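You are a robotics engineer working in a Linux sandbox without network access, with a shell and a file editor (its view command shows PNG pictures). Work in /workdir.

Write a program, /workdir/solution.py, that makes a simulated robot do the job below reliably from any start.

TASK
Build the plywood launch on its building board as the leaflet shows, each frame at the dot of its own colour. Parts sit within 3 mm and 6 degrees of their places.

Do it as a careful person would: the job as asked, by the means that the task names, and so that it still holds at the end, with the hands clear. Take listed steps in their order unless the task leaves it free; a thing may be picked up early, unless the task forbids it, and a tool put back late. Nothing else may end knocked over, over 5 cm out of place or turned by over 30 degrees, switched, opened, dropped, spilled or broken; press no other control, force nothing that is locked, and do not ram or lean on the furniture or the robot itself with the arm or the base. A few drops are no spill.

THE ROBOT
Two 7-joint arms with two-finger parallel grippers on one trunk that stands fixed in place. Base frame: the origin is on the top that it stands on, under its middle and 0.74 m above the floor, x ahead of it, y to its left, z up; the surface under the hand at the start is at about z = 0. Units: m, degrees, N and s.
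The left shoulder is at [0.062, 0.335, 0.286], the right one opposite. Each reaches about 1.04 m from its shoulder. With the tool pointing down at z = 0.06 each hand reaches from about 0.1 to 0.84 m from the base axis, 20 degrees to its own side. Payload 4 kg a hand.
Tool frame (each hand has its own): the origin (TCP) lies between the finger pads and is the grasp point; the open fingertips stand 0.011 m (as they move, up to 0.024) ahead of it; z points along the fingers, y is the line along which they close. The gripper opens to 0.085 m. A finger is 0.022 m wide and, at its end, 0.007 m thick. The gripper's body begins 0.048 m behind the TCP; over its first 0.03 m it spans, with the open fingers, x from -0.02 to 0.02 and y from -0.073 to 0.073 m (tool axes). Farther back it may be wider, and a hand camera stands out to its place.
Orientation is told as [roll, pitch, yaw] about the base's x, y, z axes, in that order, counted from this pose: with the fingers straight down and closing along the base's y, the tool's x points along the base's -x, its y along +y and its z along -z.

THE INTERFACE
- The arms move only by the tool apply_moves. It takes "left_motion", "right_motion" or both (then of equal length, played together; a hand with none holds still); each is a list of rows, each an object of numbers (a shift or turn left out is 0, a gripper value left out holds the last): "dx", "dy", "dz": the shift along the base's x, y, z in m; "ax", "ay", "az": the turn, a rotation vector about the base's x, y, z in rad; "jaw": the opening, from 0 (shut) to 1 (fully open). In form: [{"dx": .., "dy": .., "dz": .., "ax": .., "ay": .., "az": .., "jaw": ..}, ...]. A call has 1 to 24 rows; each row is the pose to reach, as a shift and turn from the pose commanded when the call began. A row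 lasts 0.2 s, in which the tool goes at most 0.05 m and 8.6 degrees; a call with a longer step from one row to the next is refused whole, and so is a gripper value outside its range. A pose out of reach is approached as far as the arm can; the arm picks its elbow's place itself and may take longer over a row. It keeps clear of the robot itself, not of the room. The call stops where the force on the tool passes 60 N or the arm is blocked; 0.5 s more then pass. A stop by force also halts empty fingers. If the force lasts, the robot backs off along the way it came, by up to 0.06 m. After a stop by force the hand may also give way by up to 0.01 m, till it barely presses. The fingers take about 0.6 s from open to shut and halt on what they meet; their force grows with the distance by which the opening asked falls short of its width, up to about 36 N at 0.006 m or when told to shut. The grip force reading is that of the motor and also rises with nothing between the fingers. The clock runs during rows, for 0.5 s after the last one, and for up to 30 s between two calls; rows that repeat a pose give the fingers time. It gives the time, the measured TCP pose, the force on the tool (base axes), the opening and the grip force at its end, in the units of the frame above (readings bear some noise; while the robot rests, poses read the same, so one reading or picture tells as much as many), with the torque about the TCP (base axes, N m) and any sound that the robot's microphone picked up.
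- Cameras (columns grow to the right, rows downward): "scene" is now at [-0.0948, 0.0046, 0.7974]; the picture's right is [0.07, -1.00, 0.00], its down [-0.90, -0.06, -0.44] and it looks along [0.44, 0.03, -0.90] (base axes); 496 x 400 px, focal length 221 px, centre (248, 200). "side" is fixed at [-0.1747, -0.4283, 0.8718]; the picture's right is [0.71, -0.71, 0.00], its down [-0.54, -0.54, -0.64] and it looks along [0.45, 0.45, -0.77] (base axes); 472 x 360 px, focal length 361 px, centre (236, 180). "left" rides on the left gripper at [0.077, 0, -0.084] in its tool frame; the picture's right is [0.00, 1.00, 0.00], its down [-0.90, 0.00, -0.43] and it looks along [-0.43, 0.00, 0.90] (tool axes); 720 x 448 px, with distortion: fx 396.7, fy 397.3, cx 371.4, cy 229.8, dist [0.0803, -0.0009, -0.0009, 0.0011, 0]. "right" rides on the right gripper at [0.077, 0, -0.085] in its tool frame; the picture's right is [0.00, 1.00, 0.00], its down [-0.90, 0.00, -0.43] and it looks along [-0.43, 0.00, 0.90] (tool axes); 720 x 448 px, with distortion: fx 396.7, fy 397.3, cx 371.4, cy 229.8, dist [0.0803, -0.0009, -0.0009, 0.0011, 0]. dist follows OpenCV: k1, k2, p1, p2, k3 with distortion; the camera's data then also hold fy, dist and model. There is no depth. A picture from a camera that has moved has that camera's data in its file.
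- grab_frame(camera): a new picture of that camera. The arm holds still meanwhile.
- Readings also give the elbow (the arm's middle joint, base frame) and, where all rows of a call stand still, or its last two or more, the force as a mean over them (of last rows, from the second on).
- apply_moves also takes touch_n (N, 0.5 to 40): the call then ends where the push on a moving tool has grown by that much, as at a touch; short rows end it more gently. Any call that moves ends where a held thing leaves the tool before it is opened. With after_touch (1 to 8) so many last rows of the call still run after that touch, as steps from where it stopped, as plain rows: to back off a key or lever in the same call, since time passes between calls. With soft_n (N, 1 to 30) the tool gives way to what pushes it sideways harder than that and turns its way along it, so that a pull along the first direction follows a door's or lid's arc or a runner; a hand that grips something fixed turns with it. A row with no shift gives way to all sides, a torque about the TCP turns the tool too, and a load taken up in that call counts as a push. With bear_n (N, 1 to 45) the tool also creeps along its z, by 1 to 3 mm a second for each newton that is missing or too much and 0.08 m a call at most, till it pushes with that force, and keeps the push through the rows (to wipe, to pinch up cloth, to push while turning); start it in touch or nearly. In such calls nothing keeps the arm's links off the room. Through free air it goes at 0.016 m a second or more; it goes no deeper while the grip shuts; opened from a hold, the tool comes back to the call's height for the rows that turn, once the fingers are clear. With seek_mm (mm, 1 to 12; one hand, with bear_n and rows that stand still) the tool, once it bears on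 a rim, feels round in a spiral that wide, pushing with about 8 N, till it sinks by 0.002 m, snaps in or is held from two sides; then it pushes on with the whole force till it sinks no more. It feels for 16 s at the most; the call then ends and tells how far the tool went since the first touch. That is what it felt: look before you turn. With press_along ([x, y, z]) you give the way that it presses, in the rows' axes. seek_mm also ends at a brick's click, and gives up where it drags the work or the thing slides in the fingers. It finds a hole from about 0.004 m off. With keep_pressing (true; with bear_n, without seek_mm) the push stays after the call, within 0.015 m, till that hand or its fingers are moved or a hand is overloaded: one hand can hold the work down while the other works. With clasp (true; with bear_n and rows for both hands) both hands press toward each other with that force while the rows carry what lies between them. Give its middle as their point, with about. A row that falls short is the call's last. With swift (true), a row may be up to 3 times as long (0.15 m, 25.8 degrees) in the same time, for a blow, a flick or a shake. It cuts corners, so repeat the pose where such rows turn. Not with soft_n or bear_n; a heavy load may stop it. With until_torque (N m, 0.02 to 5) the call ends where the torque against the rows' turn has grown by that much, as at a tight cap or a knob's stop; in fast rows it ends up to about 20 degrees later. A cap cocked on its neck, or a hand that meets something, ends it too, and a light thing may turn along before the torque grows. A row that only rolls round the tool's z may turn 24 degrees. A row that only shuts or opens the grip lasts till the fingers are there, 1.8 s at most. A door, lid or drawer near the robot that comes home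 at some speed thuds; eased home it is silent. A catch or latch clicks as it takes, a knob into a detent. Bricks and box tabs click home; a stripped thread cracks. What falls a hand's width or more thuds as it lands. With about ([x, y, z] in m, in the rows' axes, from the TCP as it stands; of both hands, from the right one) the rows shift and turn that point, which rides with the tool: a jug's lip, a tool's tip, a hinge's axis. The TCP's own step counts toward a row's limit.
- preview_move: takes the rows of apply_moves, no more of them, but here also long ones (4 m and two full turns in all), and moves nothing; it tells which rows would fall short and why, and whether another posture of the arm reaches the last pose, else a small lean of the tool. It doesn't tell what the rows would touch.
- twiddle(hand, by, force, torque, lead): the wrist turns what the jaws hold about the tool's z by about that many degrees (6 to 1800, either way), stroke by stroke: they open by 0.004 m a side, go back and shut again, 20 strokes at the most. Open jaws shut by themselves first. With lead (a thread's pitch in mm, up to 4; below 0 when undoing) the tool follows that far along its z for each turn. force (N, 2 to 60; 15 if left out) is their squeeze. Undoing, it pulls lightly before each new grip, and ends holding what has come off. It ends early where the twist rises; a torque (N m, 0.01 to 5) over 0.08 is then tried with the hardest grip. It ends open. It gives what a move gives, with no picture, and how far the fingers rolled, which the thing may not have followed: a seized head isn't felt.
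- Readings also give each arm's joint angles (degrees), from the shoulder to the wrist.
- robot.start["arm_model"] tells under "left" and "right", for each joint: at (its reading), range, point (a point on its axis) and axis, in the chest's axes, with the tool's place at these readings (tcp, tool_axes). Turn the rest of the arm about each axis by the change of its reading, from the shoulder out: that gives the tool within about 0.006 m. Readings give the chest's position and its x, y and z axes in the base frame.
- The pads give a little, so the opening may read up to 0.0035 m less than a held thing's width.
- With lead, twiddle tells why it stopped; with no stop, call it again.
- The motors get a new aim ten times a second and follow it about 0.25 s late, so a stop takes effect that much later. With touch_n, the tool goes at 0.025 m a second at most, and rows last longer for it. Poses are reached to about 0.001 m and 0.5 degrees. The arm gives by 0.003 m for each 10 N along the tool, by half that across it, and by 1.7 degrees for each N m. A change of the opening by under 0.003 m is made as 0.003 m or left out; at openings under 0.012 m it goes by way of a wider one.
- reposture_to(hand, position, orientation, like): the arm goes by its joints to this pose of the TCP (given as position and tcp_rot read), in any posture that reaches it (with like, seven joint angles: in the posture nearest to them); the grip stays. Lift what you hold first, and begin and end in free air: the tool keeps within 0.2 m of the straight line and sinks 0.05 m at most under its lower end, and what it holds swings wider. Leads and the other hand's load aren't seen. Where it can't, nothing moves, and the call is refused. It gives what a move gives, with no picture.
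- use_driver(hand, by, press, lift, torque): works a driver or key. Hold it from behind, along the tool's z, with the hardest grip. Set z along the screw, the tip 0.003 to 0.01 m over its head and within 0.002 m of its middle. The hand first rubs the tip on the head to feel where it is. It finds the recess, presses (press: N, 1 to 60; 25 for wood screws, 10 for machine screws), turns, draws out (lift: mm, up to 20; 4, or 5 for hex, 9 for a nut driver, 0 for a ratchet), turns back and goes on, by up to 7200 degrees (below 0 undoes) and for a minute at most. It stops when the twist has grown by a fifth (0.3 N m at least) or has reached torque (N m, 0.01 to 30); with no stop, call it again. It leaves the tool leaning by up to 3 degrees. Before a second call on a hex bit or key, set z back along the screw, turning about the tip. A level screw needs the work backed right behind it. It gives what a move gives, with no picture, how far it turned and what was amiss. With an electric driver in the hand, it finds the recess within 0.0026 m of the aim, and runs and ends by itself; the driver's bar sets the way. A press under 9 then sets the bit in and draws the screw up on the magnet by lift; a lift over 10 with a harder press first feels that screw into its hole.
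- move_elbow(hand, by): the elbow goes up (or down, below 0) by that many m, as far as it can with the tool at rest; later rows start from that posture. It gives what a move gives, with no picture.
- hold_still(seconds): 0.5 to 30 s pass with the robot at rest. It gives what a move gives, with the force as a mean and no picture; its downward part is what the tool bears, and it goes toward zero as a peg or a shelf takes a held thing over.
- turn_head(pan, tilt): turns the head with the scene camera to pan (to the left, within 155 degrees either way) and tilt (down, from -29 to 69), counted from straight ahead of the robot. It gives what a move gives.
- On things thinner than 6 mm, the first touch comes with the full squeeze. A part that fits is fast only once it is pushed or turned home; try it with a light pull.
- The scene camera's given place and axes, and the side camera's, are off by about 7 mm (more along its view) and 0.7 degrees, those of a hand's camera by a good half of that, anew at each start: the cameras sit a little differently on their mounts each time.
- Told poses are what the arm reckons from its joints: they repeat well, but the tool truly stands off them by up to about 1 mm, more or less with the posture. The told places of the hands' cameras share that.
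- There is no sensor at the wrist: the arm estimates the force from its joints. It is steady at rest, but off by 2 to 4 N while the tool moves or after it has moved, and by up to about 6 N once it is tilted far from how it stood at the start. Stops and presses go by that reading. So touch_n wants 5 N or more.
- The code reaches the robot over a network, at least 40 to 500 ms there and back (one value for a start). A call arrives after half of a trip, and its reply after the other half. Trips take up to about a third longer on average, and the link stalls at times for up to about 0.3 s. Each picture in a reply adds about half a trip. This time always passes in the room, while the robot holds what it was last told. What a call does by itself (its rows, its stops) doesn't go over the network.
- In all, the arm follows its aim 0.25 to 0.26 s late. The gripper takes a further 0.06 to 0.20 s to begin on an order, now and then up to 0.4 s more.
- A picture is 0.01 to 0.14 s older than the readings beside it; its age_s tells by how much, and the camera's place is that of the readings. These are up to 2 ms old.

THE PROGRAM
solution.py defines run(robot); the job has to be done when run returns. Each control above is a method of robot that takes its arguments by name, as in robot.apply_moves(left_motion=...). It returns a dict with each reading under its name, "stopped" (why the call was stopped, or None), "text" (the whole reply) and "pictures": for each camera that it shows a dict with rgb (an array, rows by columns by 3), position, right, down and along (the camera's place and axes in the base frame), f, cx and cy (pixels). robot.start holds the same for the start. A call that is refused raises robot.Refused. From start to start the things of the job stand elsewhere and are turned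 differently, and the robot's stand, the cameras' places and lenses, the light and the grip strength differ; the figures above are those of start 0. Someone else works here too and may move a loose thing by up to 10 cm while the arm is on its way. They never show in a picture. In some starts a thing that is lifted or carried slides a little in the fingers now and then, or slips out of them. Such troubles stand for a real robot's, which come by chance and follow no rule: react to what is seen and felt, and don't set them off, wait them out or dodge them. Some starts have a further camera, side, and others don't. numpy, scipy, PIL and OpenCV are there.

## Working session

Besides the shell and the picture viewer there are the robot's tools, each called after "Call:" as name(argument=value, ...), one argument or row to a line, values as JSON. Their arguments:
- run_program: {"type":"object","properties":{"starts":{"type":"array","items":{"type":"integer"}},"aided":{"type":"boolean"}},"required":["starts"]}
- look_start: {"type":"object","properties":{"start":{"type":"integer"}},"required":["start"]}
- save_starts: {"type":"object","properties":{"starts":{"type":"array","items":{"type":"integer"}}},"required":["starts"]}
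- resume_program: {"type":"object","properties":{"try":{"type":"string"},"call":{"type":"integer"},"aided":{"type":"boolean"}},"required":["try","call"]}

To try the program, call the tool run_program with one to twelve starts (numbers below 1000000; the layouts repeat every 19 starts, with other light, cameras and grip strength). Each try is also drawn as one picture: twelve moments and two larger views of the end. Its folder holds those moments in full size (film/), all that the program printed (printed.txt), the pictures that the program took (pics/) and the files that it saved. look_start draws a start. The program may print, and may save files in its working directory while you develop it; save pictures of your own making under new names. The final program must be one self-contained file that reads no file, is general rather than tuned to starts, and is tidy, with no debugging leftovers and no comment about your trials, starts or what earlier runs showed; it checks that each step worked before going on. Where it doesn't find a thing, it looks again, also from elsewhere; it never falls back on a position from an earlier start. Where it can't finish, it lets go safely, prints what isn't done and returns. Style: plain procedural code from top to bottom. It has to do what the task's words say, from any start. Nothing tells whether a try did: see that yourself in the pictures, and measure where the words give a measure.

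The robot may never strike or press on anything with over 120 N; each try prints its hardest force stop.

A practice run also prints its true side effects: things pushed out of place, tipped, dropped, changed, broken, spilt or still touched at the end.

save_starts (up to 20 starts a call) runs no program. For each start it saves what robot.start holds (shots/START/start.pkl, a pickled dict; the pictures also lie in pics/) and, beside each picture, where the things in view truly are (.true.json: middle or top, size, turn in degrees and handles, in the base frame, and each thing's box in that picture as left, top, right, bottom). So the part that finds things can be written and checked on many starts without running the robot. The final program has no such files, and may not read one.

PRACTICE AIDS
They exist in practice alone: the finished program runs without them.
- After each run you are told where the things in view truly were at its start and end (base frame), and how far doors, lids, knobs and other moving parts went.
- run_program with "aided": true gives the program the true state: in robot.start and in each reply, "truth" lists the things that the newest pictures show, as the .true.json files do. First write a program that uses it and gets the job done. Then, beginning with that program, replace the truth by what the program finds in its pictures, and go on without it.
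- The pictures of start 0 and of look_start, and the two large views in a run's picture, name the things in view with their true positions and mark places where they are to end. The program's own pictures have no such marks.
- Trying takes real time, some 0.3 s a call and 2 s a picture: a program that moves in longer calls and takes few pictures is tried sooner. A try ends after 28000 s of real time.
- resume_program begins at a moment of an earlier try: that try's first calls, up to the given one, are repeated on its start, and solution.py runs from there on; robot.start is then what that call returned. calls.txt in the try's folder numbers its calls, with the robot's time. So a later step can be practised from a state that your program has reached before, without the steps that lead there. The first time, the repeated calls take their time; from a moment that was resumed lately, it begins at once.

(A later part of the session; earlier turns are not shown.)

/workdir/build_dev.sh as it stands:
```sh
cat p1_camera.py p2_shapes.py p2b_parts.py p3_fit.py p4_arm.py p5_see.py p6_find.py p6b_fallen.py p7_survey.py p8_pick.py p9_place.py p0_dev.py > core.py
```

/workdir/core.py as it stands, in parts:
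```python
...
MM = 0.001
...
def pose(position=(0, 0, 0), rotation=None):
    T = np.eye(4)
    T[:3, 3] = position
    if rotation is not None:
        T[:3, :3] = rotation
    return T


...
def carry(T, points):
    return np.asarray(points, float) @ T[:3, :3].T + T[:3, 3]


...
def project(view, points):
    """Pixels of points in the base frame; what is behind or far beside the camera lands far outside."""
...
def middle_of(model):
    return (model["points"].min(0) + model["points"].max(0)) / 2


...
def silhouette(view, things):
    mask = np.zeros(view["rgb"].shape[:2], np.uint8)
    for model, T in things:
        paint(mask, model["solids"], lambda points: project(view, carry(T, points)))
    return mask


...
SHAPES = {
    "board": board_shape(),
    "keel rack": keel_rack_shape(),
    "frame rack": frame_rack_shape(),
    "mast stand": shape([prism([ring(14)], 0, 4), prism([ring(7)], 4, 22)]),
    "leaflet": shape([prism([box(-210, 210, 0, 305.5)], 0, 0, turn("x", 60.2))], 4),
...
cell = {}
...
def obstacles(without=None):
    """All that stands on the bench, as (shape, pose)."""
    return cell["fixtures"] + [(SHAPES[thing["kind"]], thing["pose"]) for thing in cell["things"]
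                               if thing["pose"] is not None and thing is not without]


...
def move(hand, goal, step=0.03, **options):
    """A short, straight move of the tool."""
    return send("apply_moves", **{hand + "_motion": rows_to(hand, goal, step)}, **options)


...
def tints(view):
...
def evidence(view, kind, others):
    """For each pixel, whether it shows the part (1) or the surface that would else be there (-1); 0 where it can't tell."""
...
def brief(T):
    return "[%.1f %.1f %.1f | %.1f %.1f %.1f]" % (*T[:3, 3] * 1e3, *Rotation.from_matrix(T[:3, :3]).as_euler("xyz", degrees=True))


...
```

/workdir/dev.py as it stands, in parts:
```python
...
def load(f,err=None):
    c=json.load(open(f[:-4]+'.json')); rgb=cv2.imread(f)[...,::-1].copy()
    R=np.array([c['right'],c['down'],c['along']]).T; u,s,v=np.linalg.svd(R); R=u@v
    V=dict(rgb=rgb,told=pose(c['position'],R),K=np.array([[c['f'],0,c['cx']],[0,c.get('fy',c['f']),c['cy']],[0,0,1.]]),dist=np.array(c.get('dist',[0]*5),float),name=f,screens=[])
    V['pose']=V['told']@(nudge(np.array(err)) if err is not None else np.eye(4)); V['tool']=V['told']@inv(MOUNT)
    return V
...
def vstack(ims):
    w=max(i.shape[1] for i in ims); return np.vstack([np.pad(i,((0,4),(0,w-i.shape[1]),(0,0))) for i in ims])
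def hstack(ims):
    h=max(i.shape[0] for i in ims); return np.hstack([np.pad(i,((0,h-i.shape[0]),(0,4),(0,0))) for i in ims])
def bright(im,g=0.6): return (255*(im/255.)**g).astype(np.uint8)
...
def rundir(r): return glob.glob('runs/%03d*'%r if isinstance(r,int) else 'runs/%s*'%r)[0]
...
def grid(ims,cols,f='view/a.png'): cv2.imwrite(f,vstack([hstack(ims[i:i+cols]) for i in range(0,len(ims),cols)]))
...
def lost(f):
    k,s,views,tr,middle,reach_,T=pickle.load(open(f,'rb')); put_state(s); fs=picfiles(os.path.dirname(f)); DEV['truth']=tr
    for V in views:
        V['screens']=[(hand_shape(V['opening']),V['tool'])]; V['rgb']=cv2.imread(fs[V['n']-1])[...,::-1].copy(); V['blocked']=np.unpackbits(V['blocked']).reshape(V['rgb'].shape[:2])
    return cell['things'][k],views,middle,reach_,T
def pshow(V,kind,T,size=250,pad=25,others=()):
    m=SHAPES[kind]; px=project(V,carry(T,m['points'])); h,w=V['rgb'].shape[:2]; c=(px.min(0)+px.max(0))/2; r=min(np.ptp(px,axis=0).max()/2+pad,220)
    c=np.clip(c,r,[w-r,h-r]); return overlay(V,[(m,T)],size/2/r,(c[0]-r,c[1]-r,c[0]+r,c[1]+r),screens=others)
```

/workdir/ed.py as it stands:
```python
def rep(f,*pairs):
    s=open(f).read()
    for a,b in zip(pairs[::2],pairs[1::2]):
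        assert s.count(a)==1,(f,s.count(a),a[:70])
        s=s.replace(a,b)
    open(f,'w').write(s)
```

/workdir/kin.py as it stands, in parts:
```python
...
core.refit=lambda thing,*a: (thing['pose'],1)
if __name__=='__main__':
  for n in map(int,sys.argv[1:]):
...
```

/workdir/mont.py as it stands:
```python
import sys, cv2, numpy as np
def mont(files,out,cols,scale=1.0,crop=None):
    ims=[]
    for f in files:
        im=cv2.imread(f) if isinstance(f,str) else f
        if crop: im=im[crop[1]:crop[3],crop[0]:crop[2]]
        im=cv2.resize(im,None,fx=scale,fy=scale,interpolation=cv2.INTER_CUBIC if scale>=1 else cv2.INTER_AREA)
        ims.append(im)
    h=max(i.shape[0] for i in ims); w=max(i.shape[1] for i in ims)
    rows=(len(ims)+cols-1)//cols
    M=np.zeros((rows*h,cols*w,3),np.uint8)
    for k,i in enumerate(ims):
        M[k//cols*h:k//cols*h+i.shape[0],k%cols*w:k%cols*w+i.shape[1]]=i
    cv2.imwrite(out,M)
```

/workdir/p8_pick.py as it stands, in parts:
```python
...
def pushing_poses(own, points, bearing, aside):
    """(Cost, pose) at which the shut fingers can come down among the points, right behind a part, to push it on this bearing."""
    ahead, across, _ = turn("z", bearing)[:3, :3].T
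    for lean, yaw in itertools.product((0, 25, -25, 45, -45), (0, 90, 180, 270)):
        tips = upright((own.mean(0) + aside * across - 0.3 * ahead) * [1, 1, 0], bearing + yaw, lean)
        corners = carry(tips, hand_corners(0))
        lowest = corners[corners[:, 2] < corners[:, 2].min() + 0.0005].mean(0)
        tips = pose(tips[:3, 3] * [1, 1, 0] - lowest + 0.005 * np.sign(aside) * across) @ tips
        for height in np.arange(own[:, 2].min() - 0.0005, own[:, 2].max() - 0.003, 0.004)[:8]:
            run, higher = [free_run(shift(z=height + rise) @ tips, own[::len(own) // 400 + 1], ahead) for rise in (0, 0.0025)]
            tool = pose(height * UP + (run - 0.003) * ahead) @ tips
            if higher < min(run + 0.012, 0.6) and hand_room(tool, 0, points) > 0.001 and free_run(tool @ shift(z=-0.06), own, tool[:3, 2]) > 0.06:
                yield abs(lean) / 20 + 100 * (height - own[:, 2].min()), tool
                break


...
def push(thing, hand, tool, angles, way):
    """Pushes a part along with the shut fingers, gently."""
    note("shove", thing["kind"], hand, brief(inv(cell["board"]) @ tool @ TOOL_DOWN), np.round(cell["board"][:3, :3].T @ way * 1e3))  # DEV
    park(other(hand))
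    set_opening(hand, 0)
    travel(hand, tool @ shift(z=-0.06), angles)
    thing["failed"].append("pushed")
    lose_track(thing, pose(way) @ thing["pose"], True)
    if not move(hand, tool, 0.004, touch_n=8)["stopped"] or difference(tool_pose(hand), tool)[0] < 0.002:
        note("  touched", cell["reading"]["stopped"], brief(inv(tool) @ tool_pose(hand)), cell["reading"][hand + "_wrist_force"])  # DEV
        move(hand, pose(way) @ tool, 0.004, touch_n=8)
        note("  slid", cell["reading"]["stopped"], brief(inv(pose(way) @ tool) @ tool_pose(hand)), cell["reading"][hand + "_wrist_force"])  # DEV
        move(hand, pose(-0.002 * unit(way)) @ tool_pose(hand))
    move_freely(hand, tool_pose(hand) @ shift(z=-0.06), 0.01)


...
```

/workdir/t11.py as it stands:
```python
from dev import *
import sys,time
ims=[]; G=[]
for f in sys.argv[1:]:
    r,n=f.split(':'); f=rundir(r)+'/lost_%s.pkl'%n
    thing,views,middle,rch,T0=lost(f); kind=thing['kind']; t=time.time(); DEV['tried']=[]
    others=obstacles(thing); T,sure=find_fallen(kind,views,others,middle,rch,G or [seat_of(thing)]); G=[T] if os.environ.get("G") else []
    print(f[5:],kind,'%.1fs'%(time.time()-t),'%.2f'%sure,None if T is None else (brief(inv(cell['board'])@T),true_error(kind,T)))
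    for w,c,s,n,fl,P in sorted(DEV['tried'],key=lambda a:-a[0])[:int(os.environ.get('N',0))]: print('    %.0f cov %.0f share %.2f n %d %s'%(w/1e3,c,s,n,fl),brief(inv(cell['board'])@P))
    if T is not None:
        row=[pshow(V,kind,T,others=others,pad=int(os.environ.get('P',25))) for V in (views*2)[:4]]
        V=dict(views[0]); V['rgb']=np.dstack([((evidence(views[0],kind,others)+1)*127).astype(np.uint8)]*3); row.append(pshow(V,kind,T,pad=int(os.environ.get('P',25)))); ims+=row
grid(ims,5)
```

```bash
cd /workdir && python3 - <<'E'
import glob,re
for f in sorted(glob.glob('runs/0[12]*/notes.txt')):
    L=open(f).read().splitlines()
    for i,l in enumerate(L):
        if ' LOST ' in l and not any('DROP' in x for x in L[max(0,i-3):i]):
            prev=[x for x in L[:i] if ' shut ' in x]
            kind=[x for x in L[i:i+4] if 'TROUBLE' in x]
            print(f[5:17],l[:130],'| shut',prev[-1][:10] if prev else '', kind[0][18:45] if kind else '')
E
```

```text
014_start2/n  490  928 LOST stopped in row 4 ( 0.0244 [665.7 -218.0 53.0 | -179.4 0.1 -79.1] | shut  489  926  the fore deck slipped out o
015_start2/n  475  880 LOST stopped in row 3 ( 0.0092 [635.1 -287.9 53.5 | 180.0 0.5 7.1] | shut  474  878  the fore deck slipped out o
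015_start2/n  568 1080 LOST stopped in row 2 ( 0.0012 [170.1 -41.0 103.4 | 179.9 -0.1 15.7] | shut  566 1076  the wheelhouse slipped out 
016_start41/  351  608 LOST stopped (right hand): the held thing left the tool; the commanded pose is now the measured one 0.0 [207.8 185.6 127 | shut  347  603  the saddle slipped out of t
016_start45/  411  751 LOST stopped (left hand): the held thing left the tool; the commanded pose is now the measured one 0.0 [287.2 85.5 152.2 | shut  407  741  the stringer slipped out of
016_start47/  202  391 LOST stopped (right hand): the held thing left the tool; the commanded pose is now the measured one 0.0 [199.0 189.0 187 | shut  198  386  the green frame slipped out
018_start57/  375 1047 LOST stopped (left hand): the held thing left the tool; the commanded pose is now the measured one 0.0 [243.5 -141.5 241 | shut  369 1032  the blue frame slipped out 
018_start59/ 1298 3916 LOST None 0.037 [394.9 -266.6 113.3 | -179.7 -0.4 5.3] | shut 1295 3913  the aft deck slipped out of
019_start63/  405 1159 LOST None 0.0 [392.3 307.6 96.9 | -174.9 2.6 83.1] | shut  402 1154  the yellow frame slipped ou
021_start78/  350  909 LOST None 0.0 [498.9 62.4 128.2 | -168.8 22.6 143.4] | shut  344  894  the orange frame slipped ou
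021_start79/  438 1258 LOST None 0.0 [306.6 89.5 179.1 | 151.7 10.8 -2.0] | shut  432 1242  the orange frame slipped ou
021_start81/ 1116 3245 LOST None 0.0 [393.7 -119.1 164.5 | 171.5 2.3 78.7] | shut 1111 3236  the stringer slipped out of
021_start81/ 1369 4212 LOST None 0.0 [244.1 4.8 112.2 | 169.1 31.7 101.2] | shut 1367 4208  the aft deck slipped out of
021_start81/ 1596 4931 LOST None 0.0 [259.0 80.9 89.7 | 179.9 15.0 116.5] | shut 1594 4927  the funnel slipped out of t
```

```bash
cd /workdir && python3 - <<'E'
from ed import rep
rep('p8_pick.py','np.arange(own[:, 2].min() - 0.0005, own[:, 2].max() - 0.003, 0.004)[:8]','np.arange(own[:, 2].min() + 0.0005, own[:, 2].max() - 0.002, 0.004)[:8]',
 'if not move(hand, tool, 0.004, touch_n=8)["stopped"]','if not move(hand, tool, 0.004, touch_n=10)["stopped"]',
 'move(hand, pose(way) @ tool, 0.004, touch_n=8)','move(hand, pose(way) @ tool, 0.004, touch_n=14)')
E
sh build_dev.sh; export OMP_NUM_THREADS=1; python3 - <<'E'
from dev import *
ims=[]
for r,n in (('021_start76',51),('021_start79',23)):
    thing,views,middle,rch,T0=lost(rundir(r)+'/lost_%d.pkl'%n); others=obstacles(thing)
    for V in views[:2]:
        c=project(V,middle[None])[0]
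        ims.append(bright(V['rgb'][...,::-1],.75)); ims.append(np.dstack([((evidence(V,thing['kind'],others)+1)*127).astype(np.uint8)]*3))
grid(ims,2)
E
```

```text
(no output)
```

View /workdir/view/a.png

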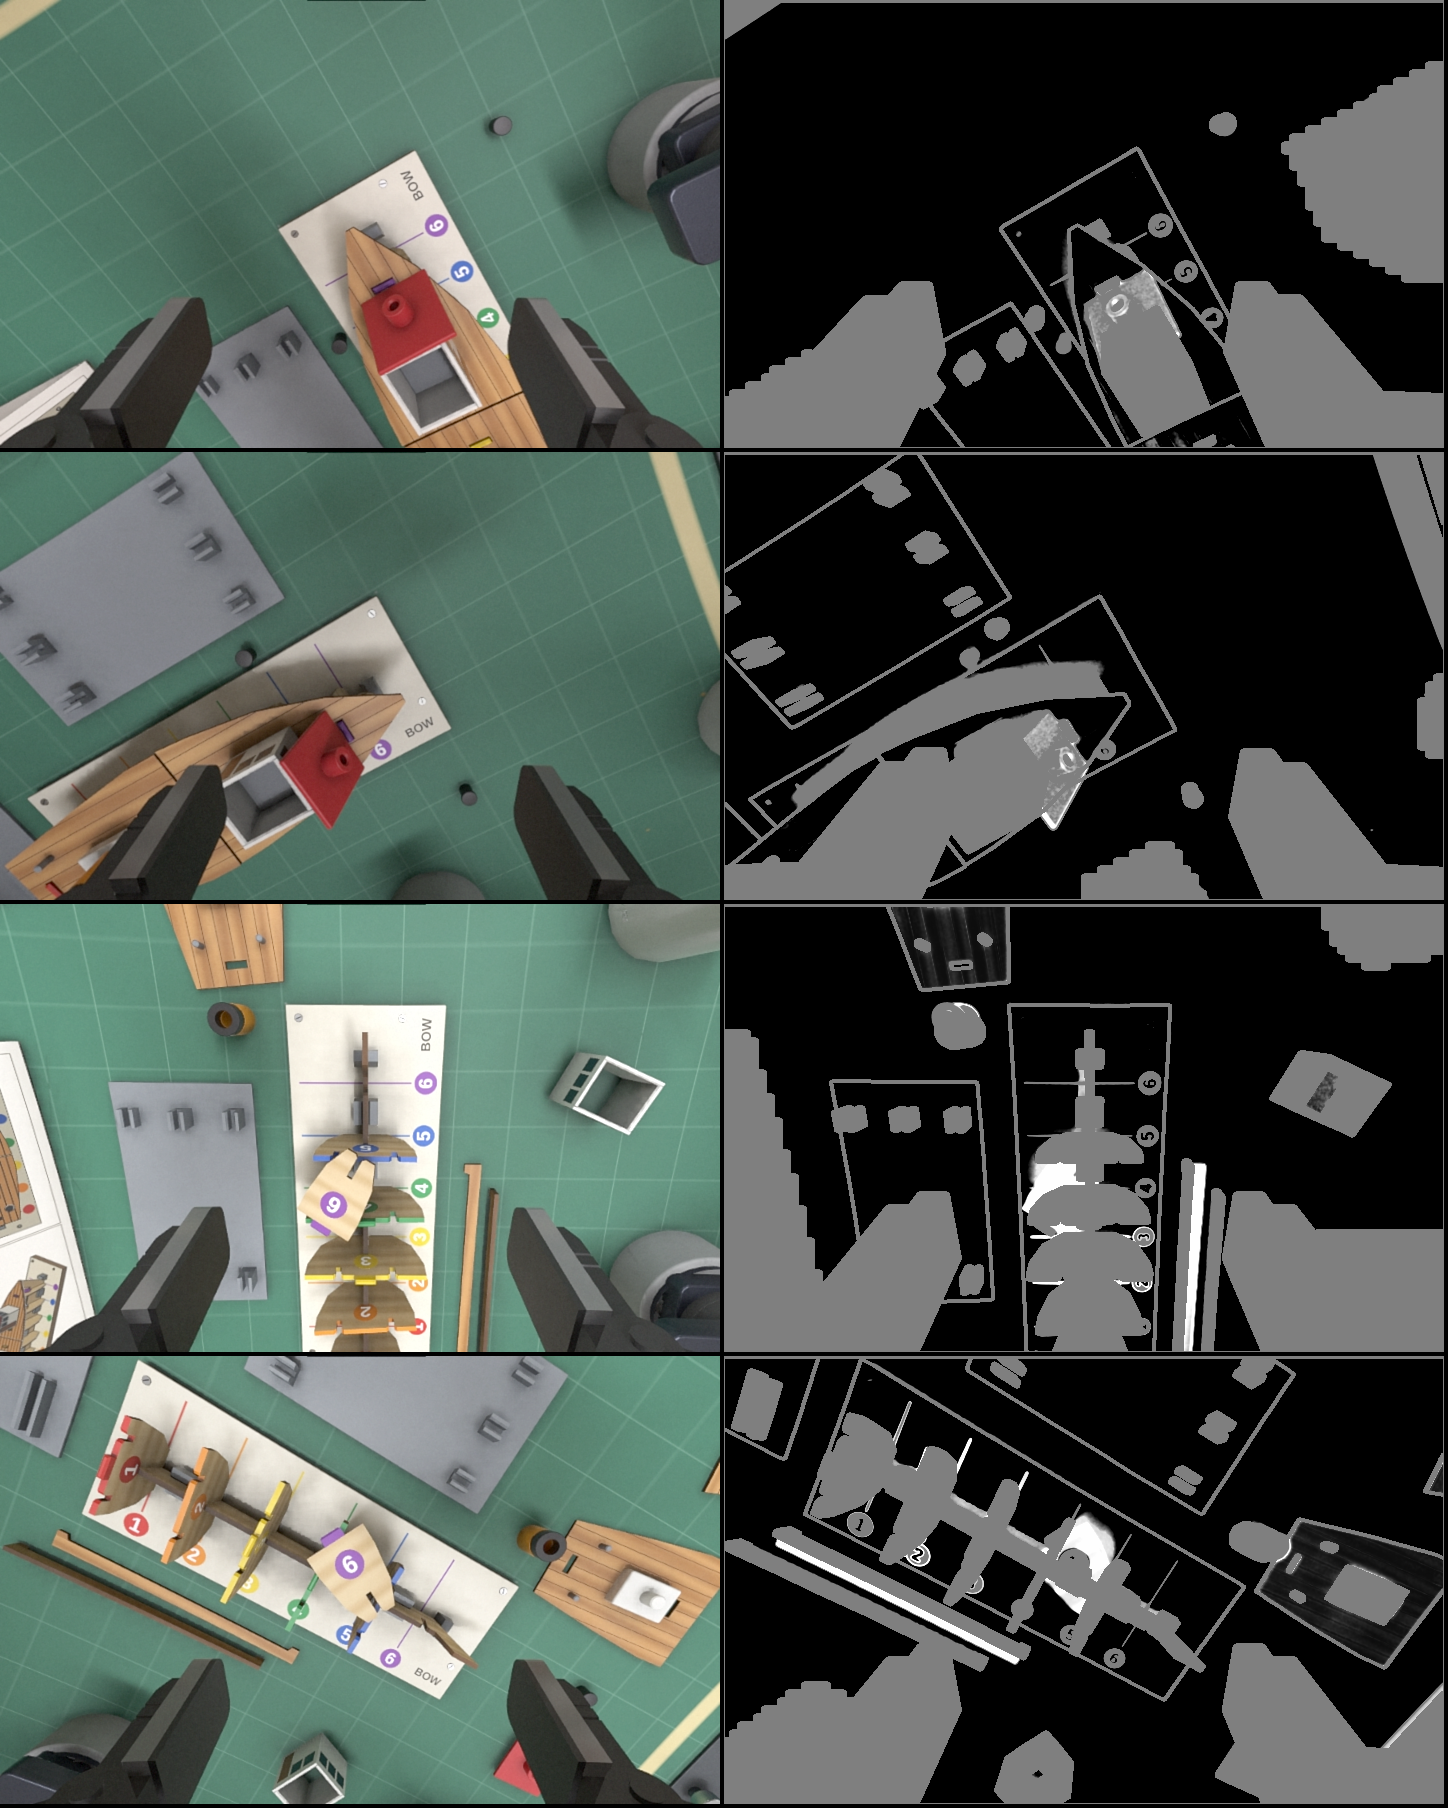

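```bash
cd /workdir && export OMP_NUM_THREADS=1; N=6 python3 t11.py 021_start79:23 021_start76:51 2>&1 | cut -c1-150; python3 - <<'E'
from dev import *
# paint statistics from correctly fitted parts in all dumps with truth is heavy; sample the roof here
thing,views,middle,rch,T0=lost(rundir('021_start76')+'/lost_51.pkl')
V=views[0]; t=tints(V)
for p in ((385,340),(425,300),(420,330),(400,310)): print(t[p[1]-2:p[1]+3,p[0]-2:p[0]+3].mean((0,1)).round(2))
E
ls runs/02*/lost_* | wc -l; ls runs/019*/lost_* | wc -l
```

```text
021_start79/lost_23.pkl purple frame 23.6s 0.34 ('[210.1 10.2 51.8 | 103.0 90.0 -104.4]', 'true-est [8.9 36.7 19.1 | -5.6]')
    3 cov 3828 share 0.34 n 610 True [210.1 10.2 51.8 | 103.0 90.0 -104.4]
    0 cov 3773 share 0.31 n 600 True [210.5 9.9 50.3 | -120.6 -90.0 92.4]
    0 cov 3790 share 0.30 n 611 False [210.4 10.0 51.6 | 148.4 88.4 -59.7]
    0 cov 3560 share 0.26 n 488 False [166.6 -6.1 23.1 | -15.6 66.7 66.9]
    0 cov 3626 share 0.29 n 572 False [211.8 12.2 47.1 | -98.5 71.0 55.5]
    0 cov 3505 share 0.24 n 519 False [170.3 1.4 9.4 | -16.9 50.9 66.5]
021_start76/lost_51.pkl roof 32.3s 0.41 ('[222.1 -3.2 77.6 | -0.0 -0.0 90.6]', 'true-est [-0.6 -13.4 -2.6 | -88.6]')
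    40 cov 3047 share 0.41 n 945 True [222.1 -3.2 77.6 | -0.0 -0.0 90.6]
    25 cov 3124 share 0.40 n 880 False [221.0 -2.4 76.1 | 1.3 -5.0 89.5]
    24 cov 3023 share 0.39 n 936 True [221.9 -3.2 77.2 | 0.0 0.0 -89.3]
    23 cov 3406 share 0.38 n 857 True [218.3 -2.4 72.2 | -0.0 0.0 176.7]
    4 cov 3074 share 0.33 n 1206 True [223.2 -3.1 97.5 | 180.0 -0.0 90.9]
    4 cov 3083 share 0.33 n 1207 True [223.2 -3.1 97.5 | -180.0 0.0 -89.1]
[ 1.46  0.03 -1.18]
[ 1.43 -0.02 -1.17]
[ 1.46  0.04 -1.16]
[ 1.34  0.05 -0.93]
324
36
```

```bash
cd /workdir && export OMP_NUM_THREADS=1; cat > t18.py <<'E'
"""index of dumps: kind, stage, share, pose"""
from dev import *
import re
def index(runs=('019','021')):
    out=[]
    for r in runs:
        for d in sorted(glob.glob('runs/%s_*'%r)):
            L=open(d+'/notes.txt').read().splitlines()
            for i,l in enumerate(L):
                m=re.match(r' *\d+ +\d+ dump (\d+)',l)
                if m:
                    p=L[i-1][10:].strip(); stage=p.split()[0]
                    mm=re.match(r'\w+ (.*?) (True |False )?(\d\.\d+) \[(.*?)\]',p)
                    if not mm: continue
                    v=[float(x) for x in mm[4].replace('|',' ').split()]
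                    out.append(dict(dir=d,n=int(m[1]),stage=stage,kind=mm[1],share=float(mm[3]),T=pose(np.array(v[:3])*MM,Rotation.from_euler('xyz',v[3:],degrees=True).as_matrix())))
    return out
if __name__=='__main__':
    I=index(); S={}
    for e in I:
        if e['stage']=='closer' and e['share']>.8:
            thing,views,middle,rch,T0=lost(e['dir']+'/lost_%d.pkl'%e['n']); T=cell['board']@e['T']; k=e['kind']
            for V in views:
                m=cv2.erode(silhouette(V,[(SHAPES[k],T)]),np.ones((3,3)))>0
                m&=(V['blocked']==0)&(silhouette(V,[o for o in obstacles(thing) if o[0] not in (SHAPES['board'],SHAPES['keel rack'],SHAPES['frame rack'])])==0)
                t=tints(V)[m]
                if len(t): S.setdefault(k,[]).append(t[np.random.default_rng(0).integers(0,len(t),300)])
    pickle.dump({k:np.concatenate(v) for k,v in S.items()},open('cache/paints.pkl','wb'))
    print({k:len(v) for k,v in S.items()})
E
python3 t18.py; python3 - <<'E'
import pickle,numpy as np,cv2
S=pickle.load(open('/workdir/cache/paints.pkl','rb'))
ims=[]
for k,t in S.items():
    row=[]
    for a,b,rx,ry in ((0,1,(-1,2),(-2,1)),(0,2,(-1,2),(-2,1))):
        H=np.histogram2d(t[:,b],t[:,a],bins=150,range=[ry,rx])[0][::-1]
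        im=cv2.cvtColor((255*np.clip(np.log1p(H/len(t)*2e4)/6,0,1)).astype(np.uint8),cv2.COLOR_GRAY2BGR); im=cv2.resize(im,(180,180))
        for g in (60,120): im[g,:,0]=120; im[:,g,0]=120
        row.append(im)
    im=np.hstack(row); cv2.putText(im,k,(2,12),0,.45,(0,255,255),1); ims.append(np.pad(im,((2,2),(2,2),(0,0)),constant_values=90))
while len(ims)%4: ims.append(ims[0]*0)
cv2.imwrite('/workdir/view/a.png',np.vstack([np.hstack(ims[i:i+4]) for i in range(0,len(ims),4)]))
E
```

```text
Traceback (most recent call last):
  File "/workdir/t18.py", line 25, in <module>
    m&=(V['blocked']==0)&(silhouette(V,[o for o in obstacles(thing) if o[0] not in (SHAPES['board'],SHAPES['keel rack'],SHAPES['frame rack'])])==0)
                                                                       ^^^^^^^^^^^^^^^^^^^^^^^^^^^^^^^^^^^^^^^^^^^^^^^^^^^^^^^^^^^^^^^^^^^^^^
ValueError: operands could not be broadcast together with shapes (2038,3) (1384,3) 
Traceback (most recent call last):
  File "<stdin>", line 2, in <module>
FileNotFoundError: [Errno 2] No such file or directory: '/workdir/cache/paints.pkl'
```

View /workdir/view/a.png

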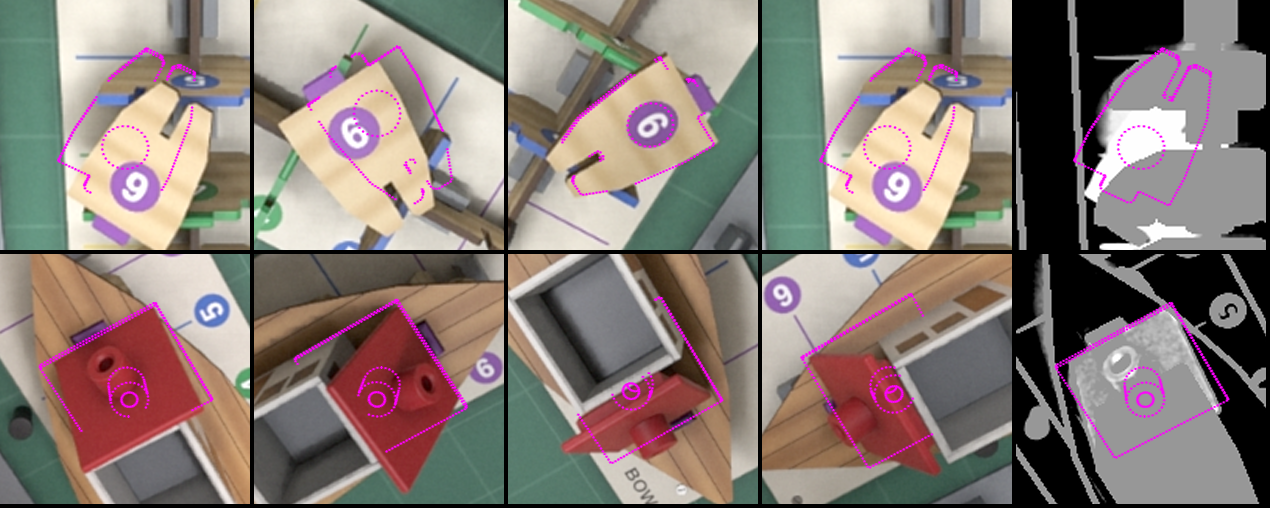

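```bash
cd /workdir && export OMP_NUM_THREADS=1; sed -i "s/if o\[0\] not in (SHAPES\['board'\],SHAPES\['keel rack'\],SHAPES\['frame rack'\])/if not any(o[0] is SHAPES[a] for a in ('board','keel rack','frame rack'))/" t18.py; python3 t18.py; cat > t19.py <<'E'
import pickle,numpy as np,cv2
S=pickle.load(open('/workdir/cache/paints.pkl','rb'))
ims=[]
for k,t in S.items():
    row=[]
    for a,b,rx,ry in ((0,1,(-1,2),(-2,1)),(0,2,(-1,2),(-2,1))):
        H=np.histogram2d(t[:,b],t[:,a],bins=150,range=[ry,rx])[0][::-1]
        im=cv2.cvtColor((255*np.clip(np.log1p(H/len(t)*2e4)/6,0,1)).astype(np.uint8),cv2.COLOR_GRAY2BGR); im=cv2.resize(im,(180,180))
        for g in (60,120): im[g,:,0]=120; im[:,g,0]=120
        row.append(im)
    im=np.hstack(row); cv2.putText(im,k,(2,12),0,.45,(0,255,255),1); ims.append(np.pad(im,((2,2),(2,2),(0,0)),constant_values=90))
while len(ims)%4: ims.append(ims[0]*0)
cv2.imwrite('/workdir/view/a.png',np.vstack([np.hstack(ims[i:i+4]) for i in range(0,len(ims),4)]))
E
python3 t19.py
```

```text
{'keel': 68, 'orange frame': 63, 'yellow frame': 35, 'red frame': 18, 'green frame': 12, 'blue frame': 24, 'stringer': 62, 'aft deck': 32, 'fore deck': 47, 'funnel': 26, 'wheelhouse': 7, 'saddle': 8, 'purple frame': 8, 'bollard': 28}
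```

View /workdir/view/a.png

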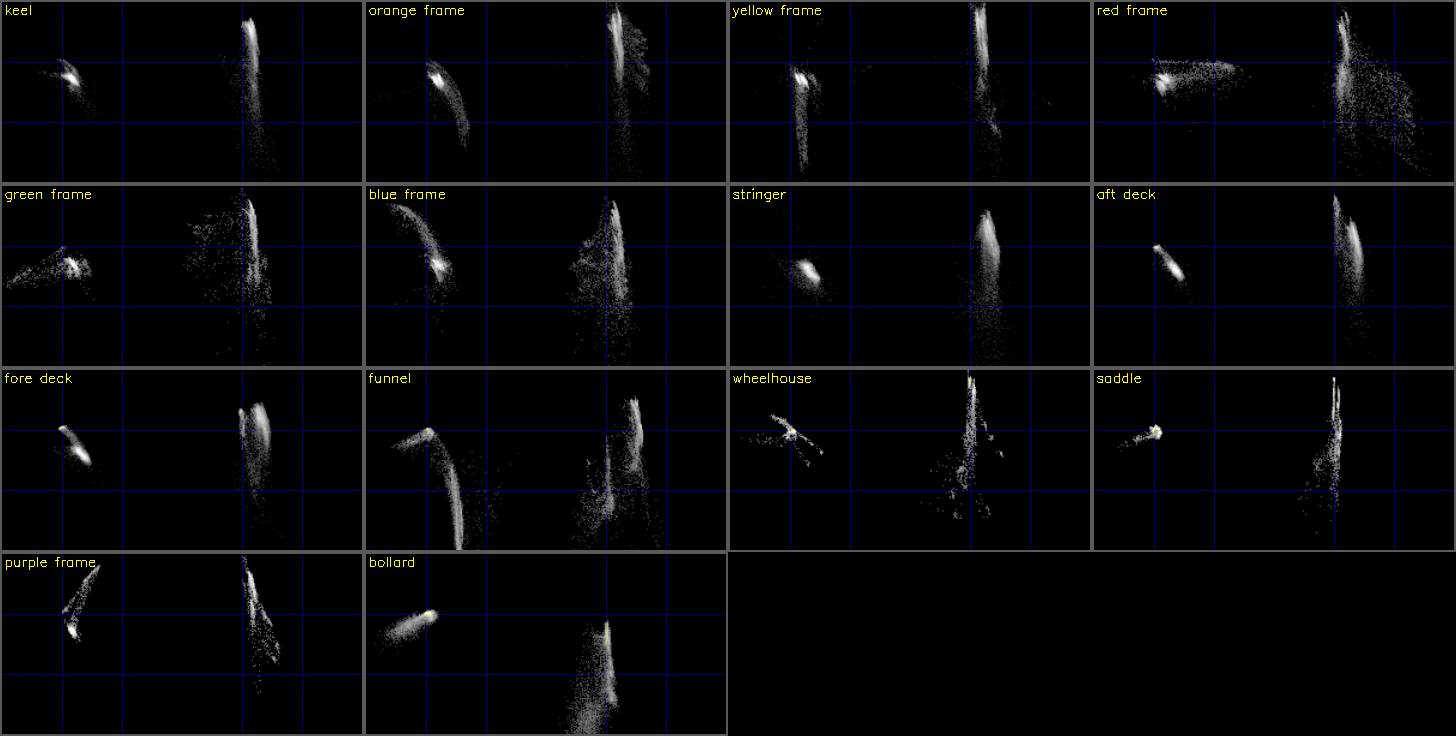

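```bash
cd /workdir && export OMP_NUM_THREADS=1; python3 - <<'E'
from t18 import *
I=index(); last=None; line=''
for e in I:
    key=(e['dir'][-2:],e['kind'])
    if key!=last:
        if line: print(line)
        line='%s %s:'%key; last=key
    c=carry(e['T'],middle_of(SHAPES[e['kind']]))*1e3
    bad=e['share']<.7
    if e['stage']=='closer' or bad: line+=' %d%s%.2f'%(e['n'],e['stage'][0],e['share'])+('^%d'%c[2] if c[2]>25 else '')
print(line)
E
```

```text
57 keel: 2c0.85 4c0.85
57 orange frame: 6c0.88 8c0.87 10c0.88 12c0.87
60 keel: 2c0.84^26 4c0.84 6c0.84
60 yellow frame: 8c0.85 10c0.84
63 keel: 2c0.84 4c0.84
63 orange frame: 6c0.89^34 8c0.89^34
63 yellow frame: 10c0.83 12c0.83 14c0.79
76 keel: 1f0.64^37 2c0.84^34
76 red frame: 4c0.84^38 6c0.78^38
76 orange frame: 8c0.90^36 10c0.90^34
76 yellow frame: 12c0.82^53
76 green frame: 14c0.83^34
76 blue frame: 16c0.85^28
76 purple frame: 18c0.79
76 saddle: 19f0.57 20c0.47 21f0.48 22c0.48 23f0.58 24c0.69 26c0.73
76 stringer: 28c0.90^52 30c0.88 32c0.87 34c0.87 36c0.89
76 aft deck: 38c0.87 40c0.85
76 fore deck: 42c0.88 44c0.88
76 funnel: 46c0.88^113
76 wheelhouse: 48c0.83
76 roof: 50c0.79^132 51f0.41^89 52f0.00^130 53f0.41^121 54f0.35^93 55f0.41^127 56f0.37^124 57f0.35^112 58f0.00^131 59f0.38^107 60f0.36^111 61f0.44^125 62f0.42^100 63f0.42^125
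78 keel: 2c0.83
78 red frame: 3f0.69^30 4c0.79^30 6c0.83^32
78 orange frame: 8c0.84 10c0.88 12c0.86
78 yellow frame: 14c0.80 16c0.81 18c0.80
78 green frame: 20c0.83
78 blue frame: 22c0.83^71 24c0.84^72
78 purple frame: 25f0.56^25 26c0.73^32
78 saddle: 27f0.69 28c0.68 29f0.60 30c0.63 32c0.64
78 stringer: 34c0.97 36c0.76^75
78 aft deck: 38c0.82^30 40c0.84
78 fore deck: 42c0.93 44c0.89
78 funnel: 46c0.75 48c0.77
78 wheelhouse: 50c0.86^25
78 roof: 52c0.74
78 bollard: 53f0.61^84 54c0.65^83 55f0.65 56c0.74 57f0.59 58c0.63 59f0.58 60c0.65
78 mast: 61f0.38 62f0.51
79 keel: 2c0.84
79 red frame: 4c0.88^27 6c0.89
79 orange frame: 8c0.85^25 10c0.84^25 12c0.85 14c0.86
79 yellow frame: 16c0.88
79 green frame: 18c0.80^48
79 blue frame: 20c0.82 22c0.85
79 purple frame: 23f0.34^51 24f0.32 25f0.30 26f0.26 27f0.30 28f0.23 29f0.16 30f0.30 31f0.31 32f0.19 33f0.15 34f0.24 35f0.31 36f0.26 37f0.17
79 saddle: 38f0.55 39c0.82 40f0.68 41c0.79
79 stringer: 43c0.98 45c0.98 47c0.95 49c0.97 51c0.96 53c0.91 55c0.95 57c0.97 59c0.88 61c0.79
79 aft deck: 63c0.88
79 fore deck: 65c0.93 67c0.91 69c0.90 71c0.91 73c0.90 75c0.90 77c0.90
81 keel: 2c0.77^25 4c0.77^25
81 red frame: 6c0.89^34
81 orange frame: 8c0.88
81 yellow frame: 10c0.85 12c0.85
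81 green frame: 14c0.84
81 blue frame: 16c0.89^38
81 purple frame: 18c0.87 20c0.87
81 saddle: 22c0.82 24c0.80 25f0.64 26c0.80
81 stringer: 28c0.97 30c0.96 32c0.95
81 aft deck: 34c0.86^68 35f0.48^53 36c0.36^55 38c0.85^65 40c0.85 42c0.81
81 fore deck: 44c0.91
81 funnel: 46c0.88^32 48c0.85 50c0.84 52c0.85 54c0.82 56c0.82 58c0.84 60c0.84
81 wheelhouse: 62c0.80
81 roof: 64c0.77 66c0.76
81 bollard: 67f0.64 68c0.63 69f0.63 70c0.71 72c0.79 74c0.82 76c0.82 78c0.82 80c0.84 82c0.80 84c0.78^86 85f0.40 87c0.79^86 89c0.83 91c0.79^89 93c0.82 95c0.84 97c0.83
81 mast: 98f0.54 99c0.44 100f0.47 101c0.42 102f0.69 103c0.70 104f0.55^64 105c0.46^63 106f0.46 107c0.41
82 keel: 2c0.84 4c0.85 6c0.89 8c0.88 10c0.89 12c0.88 14c0.87
```

```bash
cd /workdir && cat p1_camera.py p2_shapes.py
```

```text
import functools
import heapq
import itertools

import cv2
import numpy as np
from scipy.optimize import least_squares
from scipy.spatial import ConvexHull
from scipy.spatial.distance import cdist
from scipy.spatial.transform import Rotation

MM = 0.001
UP = np.array([0.0, 0.0, 1.0])


# ---------------------------------------------------------------- poses (4 x 4 matrices)

def pose(position=(0, 0, 0), rotation=None):
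    T = np.eye(4)
    T[:3, 3] = position
    if rotation is not None:
        T[:3, :3] = rotation
    return T


def shift(x=0.0, y=0.0, z=0.0):
    return pose((x, y, z))


def turn(axis, degrees):
    return pose(rotation=Rotation.from_euler(axis, degrees, degrees=True).as_matrix())


def nudge(six):
    """The pose of a shift (m) and a rotation vector (rad)."""
    return pose(six[:3], Rotation.from_rotvec(six[3:]).as_matrix())


def six_of(T):
    return np.r_[T[:3, 3], Rotation.from_matrix(T[:3, :3]).as_rotvec()]


def inv(T):
    return pose(-T[:3, :3].T @ T[:3, 3], T[:3, :3].T)


def carry(T, points):
    return np.asarray(points, float) @ T[:3, :3].T + T[:3, 3]


def length(v):
    return np.sqrt(np.einsum("...i,...i", v, v))


def least(v):
    """The smallest along a short last axis."""
    return functools.reduce(np.minimum, np.moveaxis(v, -1, 0))


def unit(v):
    return v / (length(v)[..., None] + 1e-12)


def heading(T):
    return np.degrees(np.arctan2(T[1, 0], T[0, 0]))


def tilt(T):
    """Degrees by which the z axis of a pose, or of rows of poses, is off straight up."""
    return np.degrees(np.arccos(np.clip(T[..., 2, 2], -1, 1)))


def difference(A, B):
    """Distance (m) and angle (degrees) between two poses."""
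    six = six_of(inv(A) @ B)
    return np.linalg.norm(six[:3]), np.degrees(np.linalg.norm(six[3:]))


# ---------------------------------------------------------------- cameras

def project(view, points):
    """Pixels of points in the base frame; what is behind or far beside the camera lands far outside."""
    c = carry(inv(view["pose"]), points)
    z = np.maximum(c[..., 2], 1e-4)
    x, y = np.clip(c[..., 0] / z, -2, 2), np.clip(c[..., 1] / z, -2, 2)
    k1, k2, p1, p2, k3 = view["dist"]
    r2 = np.minimum(x * x + y * y, 2.5)
    radial = 1 + r2 * (k1 + r2 * (k2 + r2 * k3))
    u = x * radial + 2 * p1 * x * y + p2 * (r2 + 2 * x * x)
    v = y * radial + p1 * (r2 + 2 * y * y) + 2 * p2 * x * y
    pixels = np.stack([u * view["K"][0, 0] + view["K"][0, 2], v * view["K"][1, 1] + view["K"][1, 2]], -1)
    pixels[c[..., 2] < 0.01] = -9999
    return pixels


def rays(view, pixels):
    flat = cv2.undistortPoints(np.asarray(pixels, float).reshape(-1, 1, 2), view["K"], view["dist"]).reshape(-1, 2)
    return np.c_[flat, np.ones(len(flat))] @ view["pose"][:3, :3].T


def at_height(view, pixels, z):
    d, eye = rays(view, pixels), view["pose"][:3, 3]
    return eye + d * ((z - eye[2]) / np.minimum(d[:, 2], -1e-6))[:, None]


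def sample(image, pixels):
    shape = pixels.shape[:-1]
    grid = pixels.reshape(-1, shape[-1], 2).astype(np.float32)
    out = [cv2.remap(image, grid[i:i + 30000], None, cv2.INTER_LINEAR, borderMode=cv2.BORDER_REPLICATE)
           for i in range(0, len(grid), 30000)]
    return np.concatenate(out).reshape(shape + image.shape[2:])


def in_picture(view, pixels, margin=0):
    h, w = view["rgb"].shape[:2]
    return ((pixels[..., 0] >= margin) & (pixels[..., 0] <= w - 1 - margin)
            & (pixels[..., 1] >= margin + 2) & (pixels[..., 1] <= h - 1 - margin))


# ---------------------------------------------------------------- shapes (sizes in mm)

def box(x0, x1, y0, y1):
    return [(x0, y0), (x1, y0), (x1, y1), (x0, y1)]


def ring(radius, x=0, y=0):
    return [(x + radius * np.cos(a), y + radius * np.sin(a)) for a in np.linspace(0, 2 * np.pi, 28, endpoint=False)]


def prism(loops, z0, z1, place=np.eye(4)):
    """Outlines (the first outside, the others holes) drawn out from z0 to z1. With z0 == z1 it is a print."""
    return {"loops": [np.array(loop, float) * MM for loop in loops], "z": (z0 * MM, z1 * MM), "place": place}


def along_x(loops, x0, x1):
    """A prism whose outline is given as (y, z)."""
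    return prism(loops, x0, x1, turn("z", 90) @ turn("x", 90))


def along_y(loops, y0, y1):
    """A prism whose outline is given as (x, z)."""
    return prism(loops, -y1, -y0, turn("x", 90))


def mirrored(half):
    """An outline that is the same on both sides of its second axis, from its half."""
    return half + [(-a, b) for a, b in reversed(half) if a]


def lifted(item, flat, z):
    """Points of a prism's outline plane at the level z, in the shape's frame."""
    return carry(item["place"], np.c_[flat, np.full(len(flat), z)])


def dotted(loop, step):
    """The corners of an outline, with more points between them."""
    return np.concatenate([np.linspace(a, b, int(length(b - a) / step) + 1, endpoint=False) for a, b in zip(loop, np.roll(loop, -1, 0))])


def shape(prisms, step=1.5, unseen=()):
    """Solids, points along their edges and points all over their skin. The unseen prisms are solid but add no edges."""
    rows, solids, skin = [], [], []

    def add_edge(a, b, place, left=np.zeros(3), right=np.zeros(3)):
        count = max(1, int(round(length(b - a) / (step * MM))))
        points = carry(place, a + np.outer((np.arange(count) + 0.5) / count, b - a))
        rows.extend(np.c_[points, np.tile((np.array([unit(b - a), left, right]) @ place[:3, :3].T).ravel(), (count, 1))])

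    for item in prisms:
        z0, z1 = item["z"]
        for loop in item["loops"]:
            for before, here, after in zip(np.roll(loop, 1, 0), loop, np.roll(loop, -1, 0)):
                for z in sorted({z0, z1}):
                    add_edge(np.r_[here, z], np.r_[after, z], item["place"])
                if z1 > z0:
                    sides = [np.cross(unit(np.r_[d, 0]), UP) for d in (here - before, after - here)]
                    add_edge(np.r_[here, z0], np.r_[here, z1], item["place"], *(sides if sides[0] @ sides[1] > 0.9 else []))
    for item in list(prisms) + list(unseen):
        if item["z"][1] > item["z"][0]:
            (z0, z1), corners = item["z"], np.concatenate(item["loops"])
            solids.append({"into": inv(item["place"]), "z": item["z"], "from": corners,
                           "to": np.concatenate([np.roll(loop, -1, 0) for loop in item["loops"]]),
                           "faces": [[lifted(item, dotted(loop, 0.04), z) for loop in item["loops"]] for z in (z0, z1)]})
            grid = np.stack(np.meshgrid(*map(np.arange, corners.min(0), corners.max(0), [0.006] * 2)), -1).reshape(-1, 2)
            skin += [lifted(item, grid[within(solids[-1], grid)], z) for z in (z0, z1)]
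            skin += [lifted(item, dotted(loop, 0.004), z) for loop in item["loops"] for z in np.linspace(z0, z1, int((z1 - z0) / 0.005) + 2)]
    rows = np.array(rows).reshape(-1, 12)
    return {"points": rows[:, :3], "tangents": rows[:, 3:6], "sides": (rows[:, 6:9], rows[:, 9:]), "solids": solids,
            "skin": np.concatenate([rows[:, :3]] + skin)}


def middle_of(model):
    return (model["points"].min(0) + model["points"].max(0)) / 2


def merged(things):
    """One shape of several, given as (shape, pose)."""
    def directions(pick):
        return np.concatenate([pick(model) @ T[:3, :3].T for model, T in things])

    return {"points": np.concatenate([carry(T, model["points"]) for model, T in things]),
            "tangents": directions(lambda model: model["tangents"]),
            "sides": (directions(lambda model: model["sides"][0]), directions(lambda model: model["sides"][1])),
            "solids": [{**solid, "into": solid["into"] @ inv(T)} for model, T in things for solid in model["solids"]]}


def within(solid, flat):
    a, b = solid["from"], solid["to"]
    x, y = flat[:, :1], flat[:, 1:2]
    spans = (a[:, 1] > y) != (b[:, 1] > y)
    slope = (b[:, 0] - a[:, 0]) / np.where(a[:, 1] == b[:, 1], 1, b[:, 1] - a[:, 1])
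    return (spans & (x < a[:, 0] + (y - a[:, 1]) * slope)).sum(1) % 2 == 1


def hidden(eye, points, things):
    """Which of the points lie, seen from the eye, behind any of the things, given as (shape, pose)."""
    def side(p, q, r):
        return (q[..., 0] - p[..., 0]) * (r[..., 1] - p[..., 1]) > (q[..., 1] - p[..., 1]) * (r[..., 0] - p[..., 0])

    out = np.zeros(len(points), bool)
    points = points + 0.5 * MM * unit(eye - points)
    for model, T in things:
        for solid in model["solids"]:
            into = solid["into"] @ inv(T)
            e = carry(into, eye)
            d = carry(into, points) - e
            ends = (np.array(solid["z"]) - e[2]) / np.where(abs(d[:, 2:]) < 1e-9, 1e-9, d[:, 2:])
            t0, t1 = np.maximum(least(ends), 0), np.minimum(-least(-ends), 1)
            p, q = e[:2] + t0[:, None] * d[:, :2], e[:2] + t1[:, None] * d[:, :2]
            a, b = solid["from"], solid["to"]
            near = np.flatnonzero(~out & (t0 < t1) & (least(np.minimum(np.maximum(p, q) - a.min(0), a.max(0) - np.minimum(p, q))) > 0))
            if len(near):
                p, q = p[near, None], q[near, None]
                crosses = (side(p, q, a) != side(p, q, b)) & (side(a, b, p) != side(a, b, q))
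                out[near] = crosses.any(1) | within(solid, p[:, 0])
    return out


def paint(mask, solids, to_pixels):
    """Fills the outlines of solids in a mask."""
    for solid in solids:
        lower, upper = [[np.round(to_pixels(loop) * 8).astype(np.int32) for loop in face] for face in solid["faces"]]
        if min(loop.min() for loop in lower + upper) > -9999 * 8:
            for face in (lower, upper):
                cv2.fillPoly(mask, face, 1, shift=3)
            for a, b in zip(lower, upper):
                for side in np.stack([a, b, np.roll(b, 1, 0), np.roll(a, 1, 0)], 1):
                    cv2.fillConvexPoly(mask, side, 1, shift=3)
    return mask


def silhouette(view, things):
    mask = np.zeros(view["rgb"].shape[:2], np.uint8)
    for model, T in things:
        paint(mask, model["solids"], lambda points: project(view, carry(T, points)))
    return mask


def grown(mask, pixels):
    return cv2.dilate(mask, cv2.getStructuringElement(cv2.MORPH_ELLIPSE, (2 * pixels + 1,) * 2))
```

```bash
cd /workdir && export OMP_NUM_THREADS=1; cat > t20.py <<'E'
"""show recorded results of dumps"""
from t18 import *
import sys
I={(e['dir'][-2:],e['n']):e for e in index()}; ims=[]
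for a in sys.argv[1:]:
    r,n=a.split(':'); e=I[r,int(n)]
    thing,views,middle,rch,T0=lost(e['dir']+'/lost_%d.pkl'%e['n']); T=cell['board']@e['T']; kind=e['kind']; others=obstacles(thing); P=int(os.environ.get('P',60))
    row=[pshow(V,kind,T,others=others,pad=P) for V in (views*2)[:4]]
    V=dict(views[0]); V['rgb']=np.dstack([((evidence(views[0],kind,others)+1)*127).astype(np.uint8)]*3); row.append(pshow(V,kind,T,pad=P)); ims+=row
    print(a,kind,e['share'],brief(e['T']),len(views))
grid(ims,5)
E
python3 t20.py 78:61 78:62 81:98 81:102 81:104 76:19
```

```text
78:61 mast 0.38 [38.3 61.4 13.2 | 93.8 -43.8 92.9] 4
78:62 mast 0.51 [103.0 62.6 7.9 | 82.0 -16.8 -86.3] 10
81:98 mast 0.54 [0.9 144.9 7.4 | -88.9 4.7 -102.8] 4
81:102 mast 0.69 [88.8 135.2 12.1 | 100.8 46.3 6.4] 10
81:104 mast 0.55 [19.7 65.7 64.2 | -87.9 56.6 -88.4] 3
76:19 saddle 0.57 [25.4 50.3 22.1 | 90.0 0.0 -7.6] 3
```

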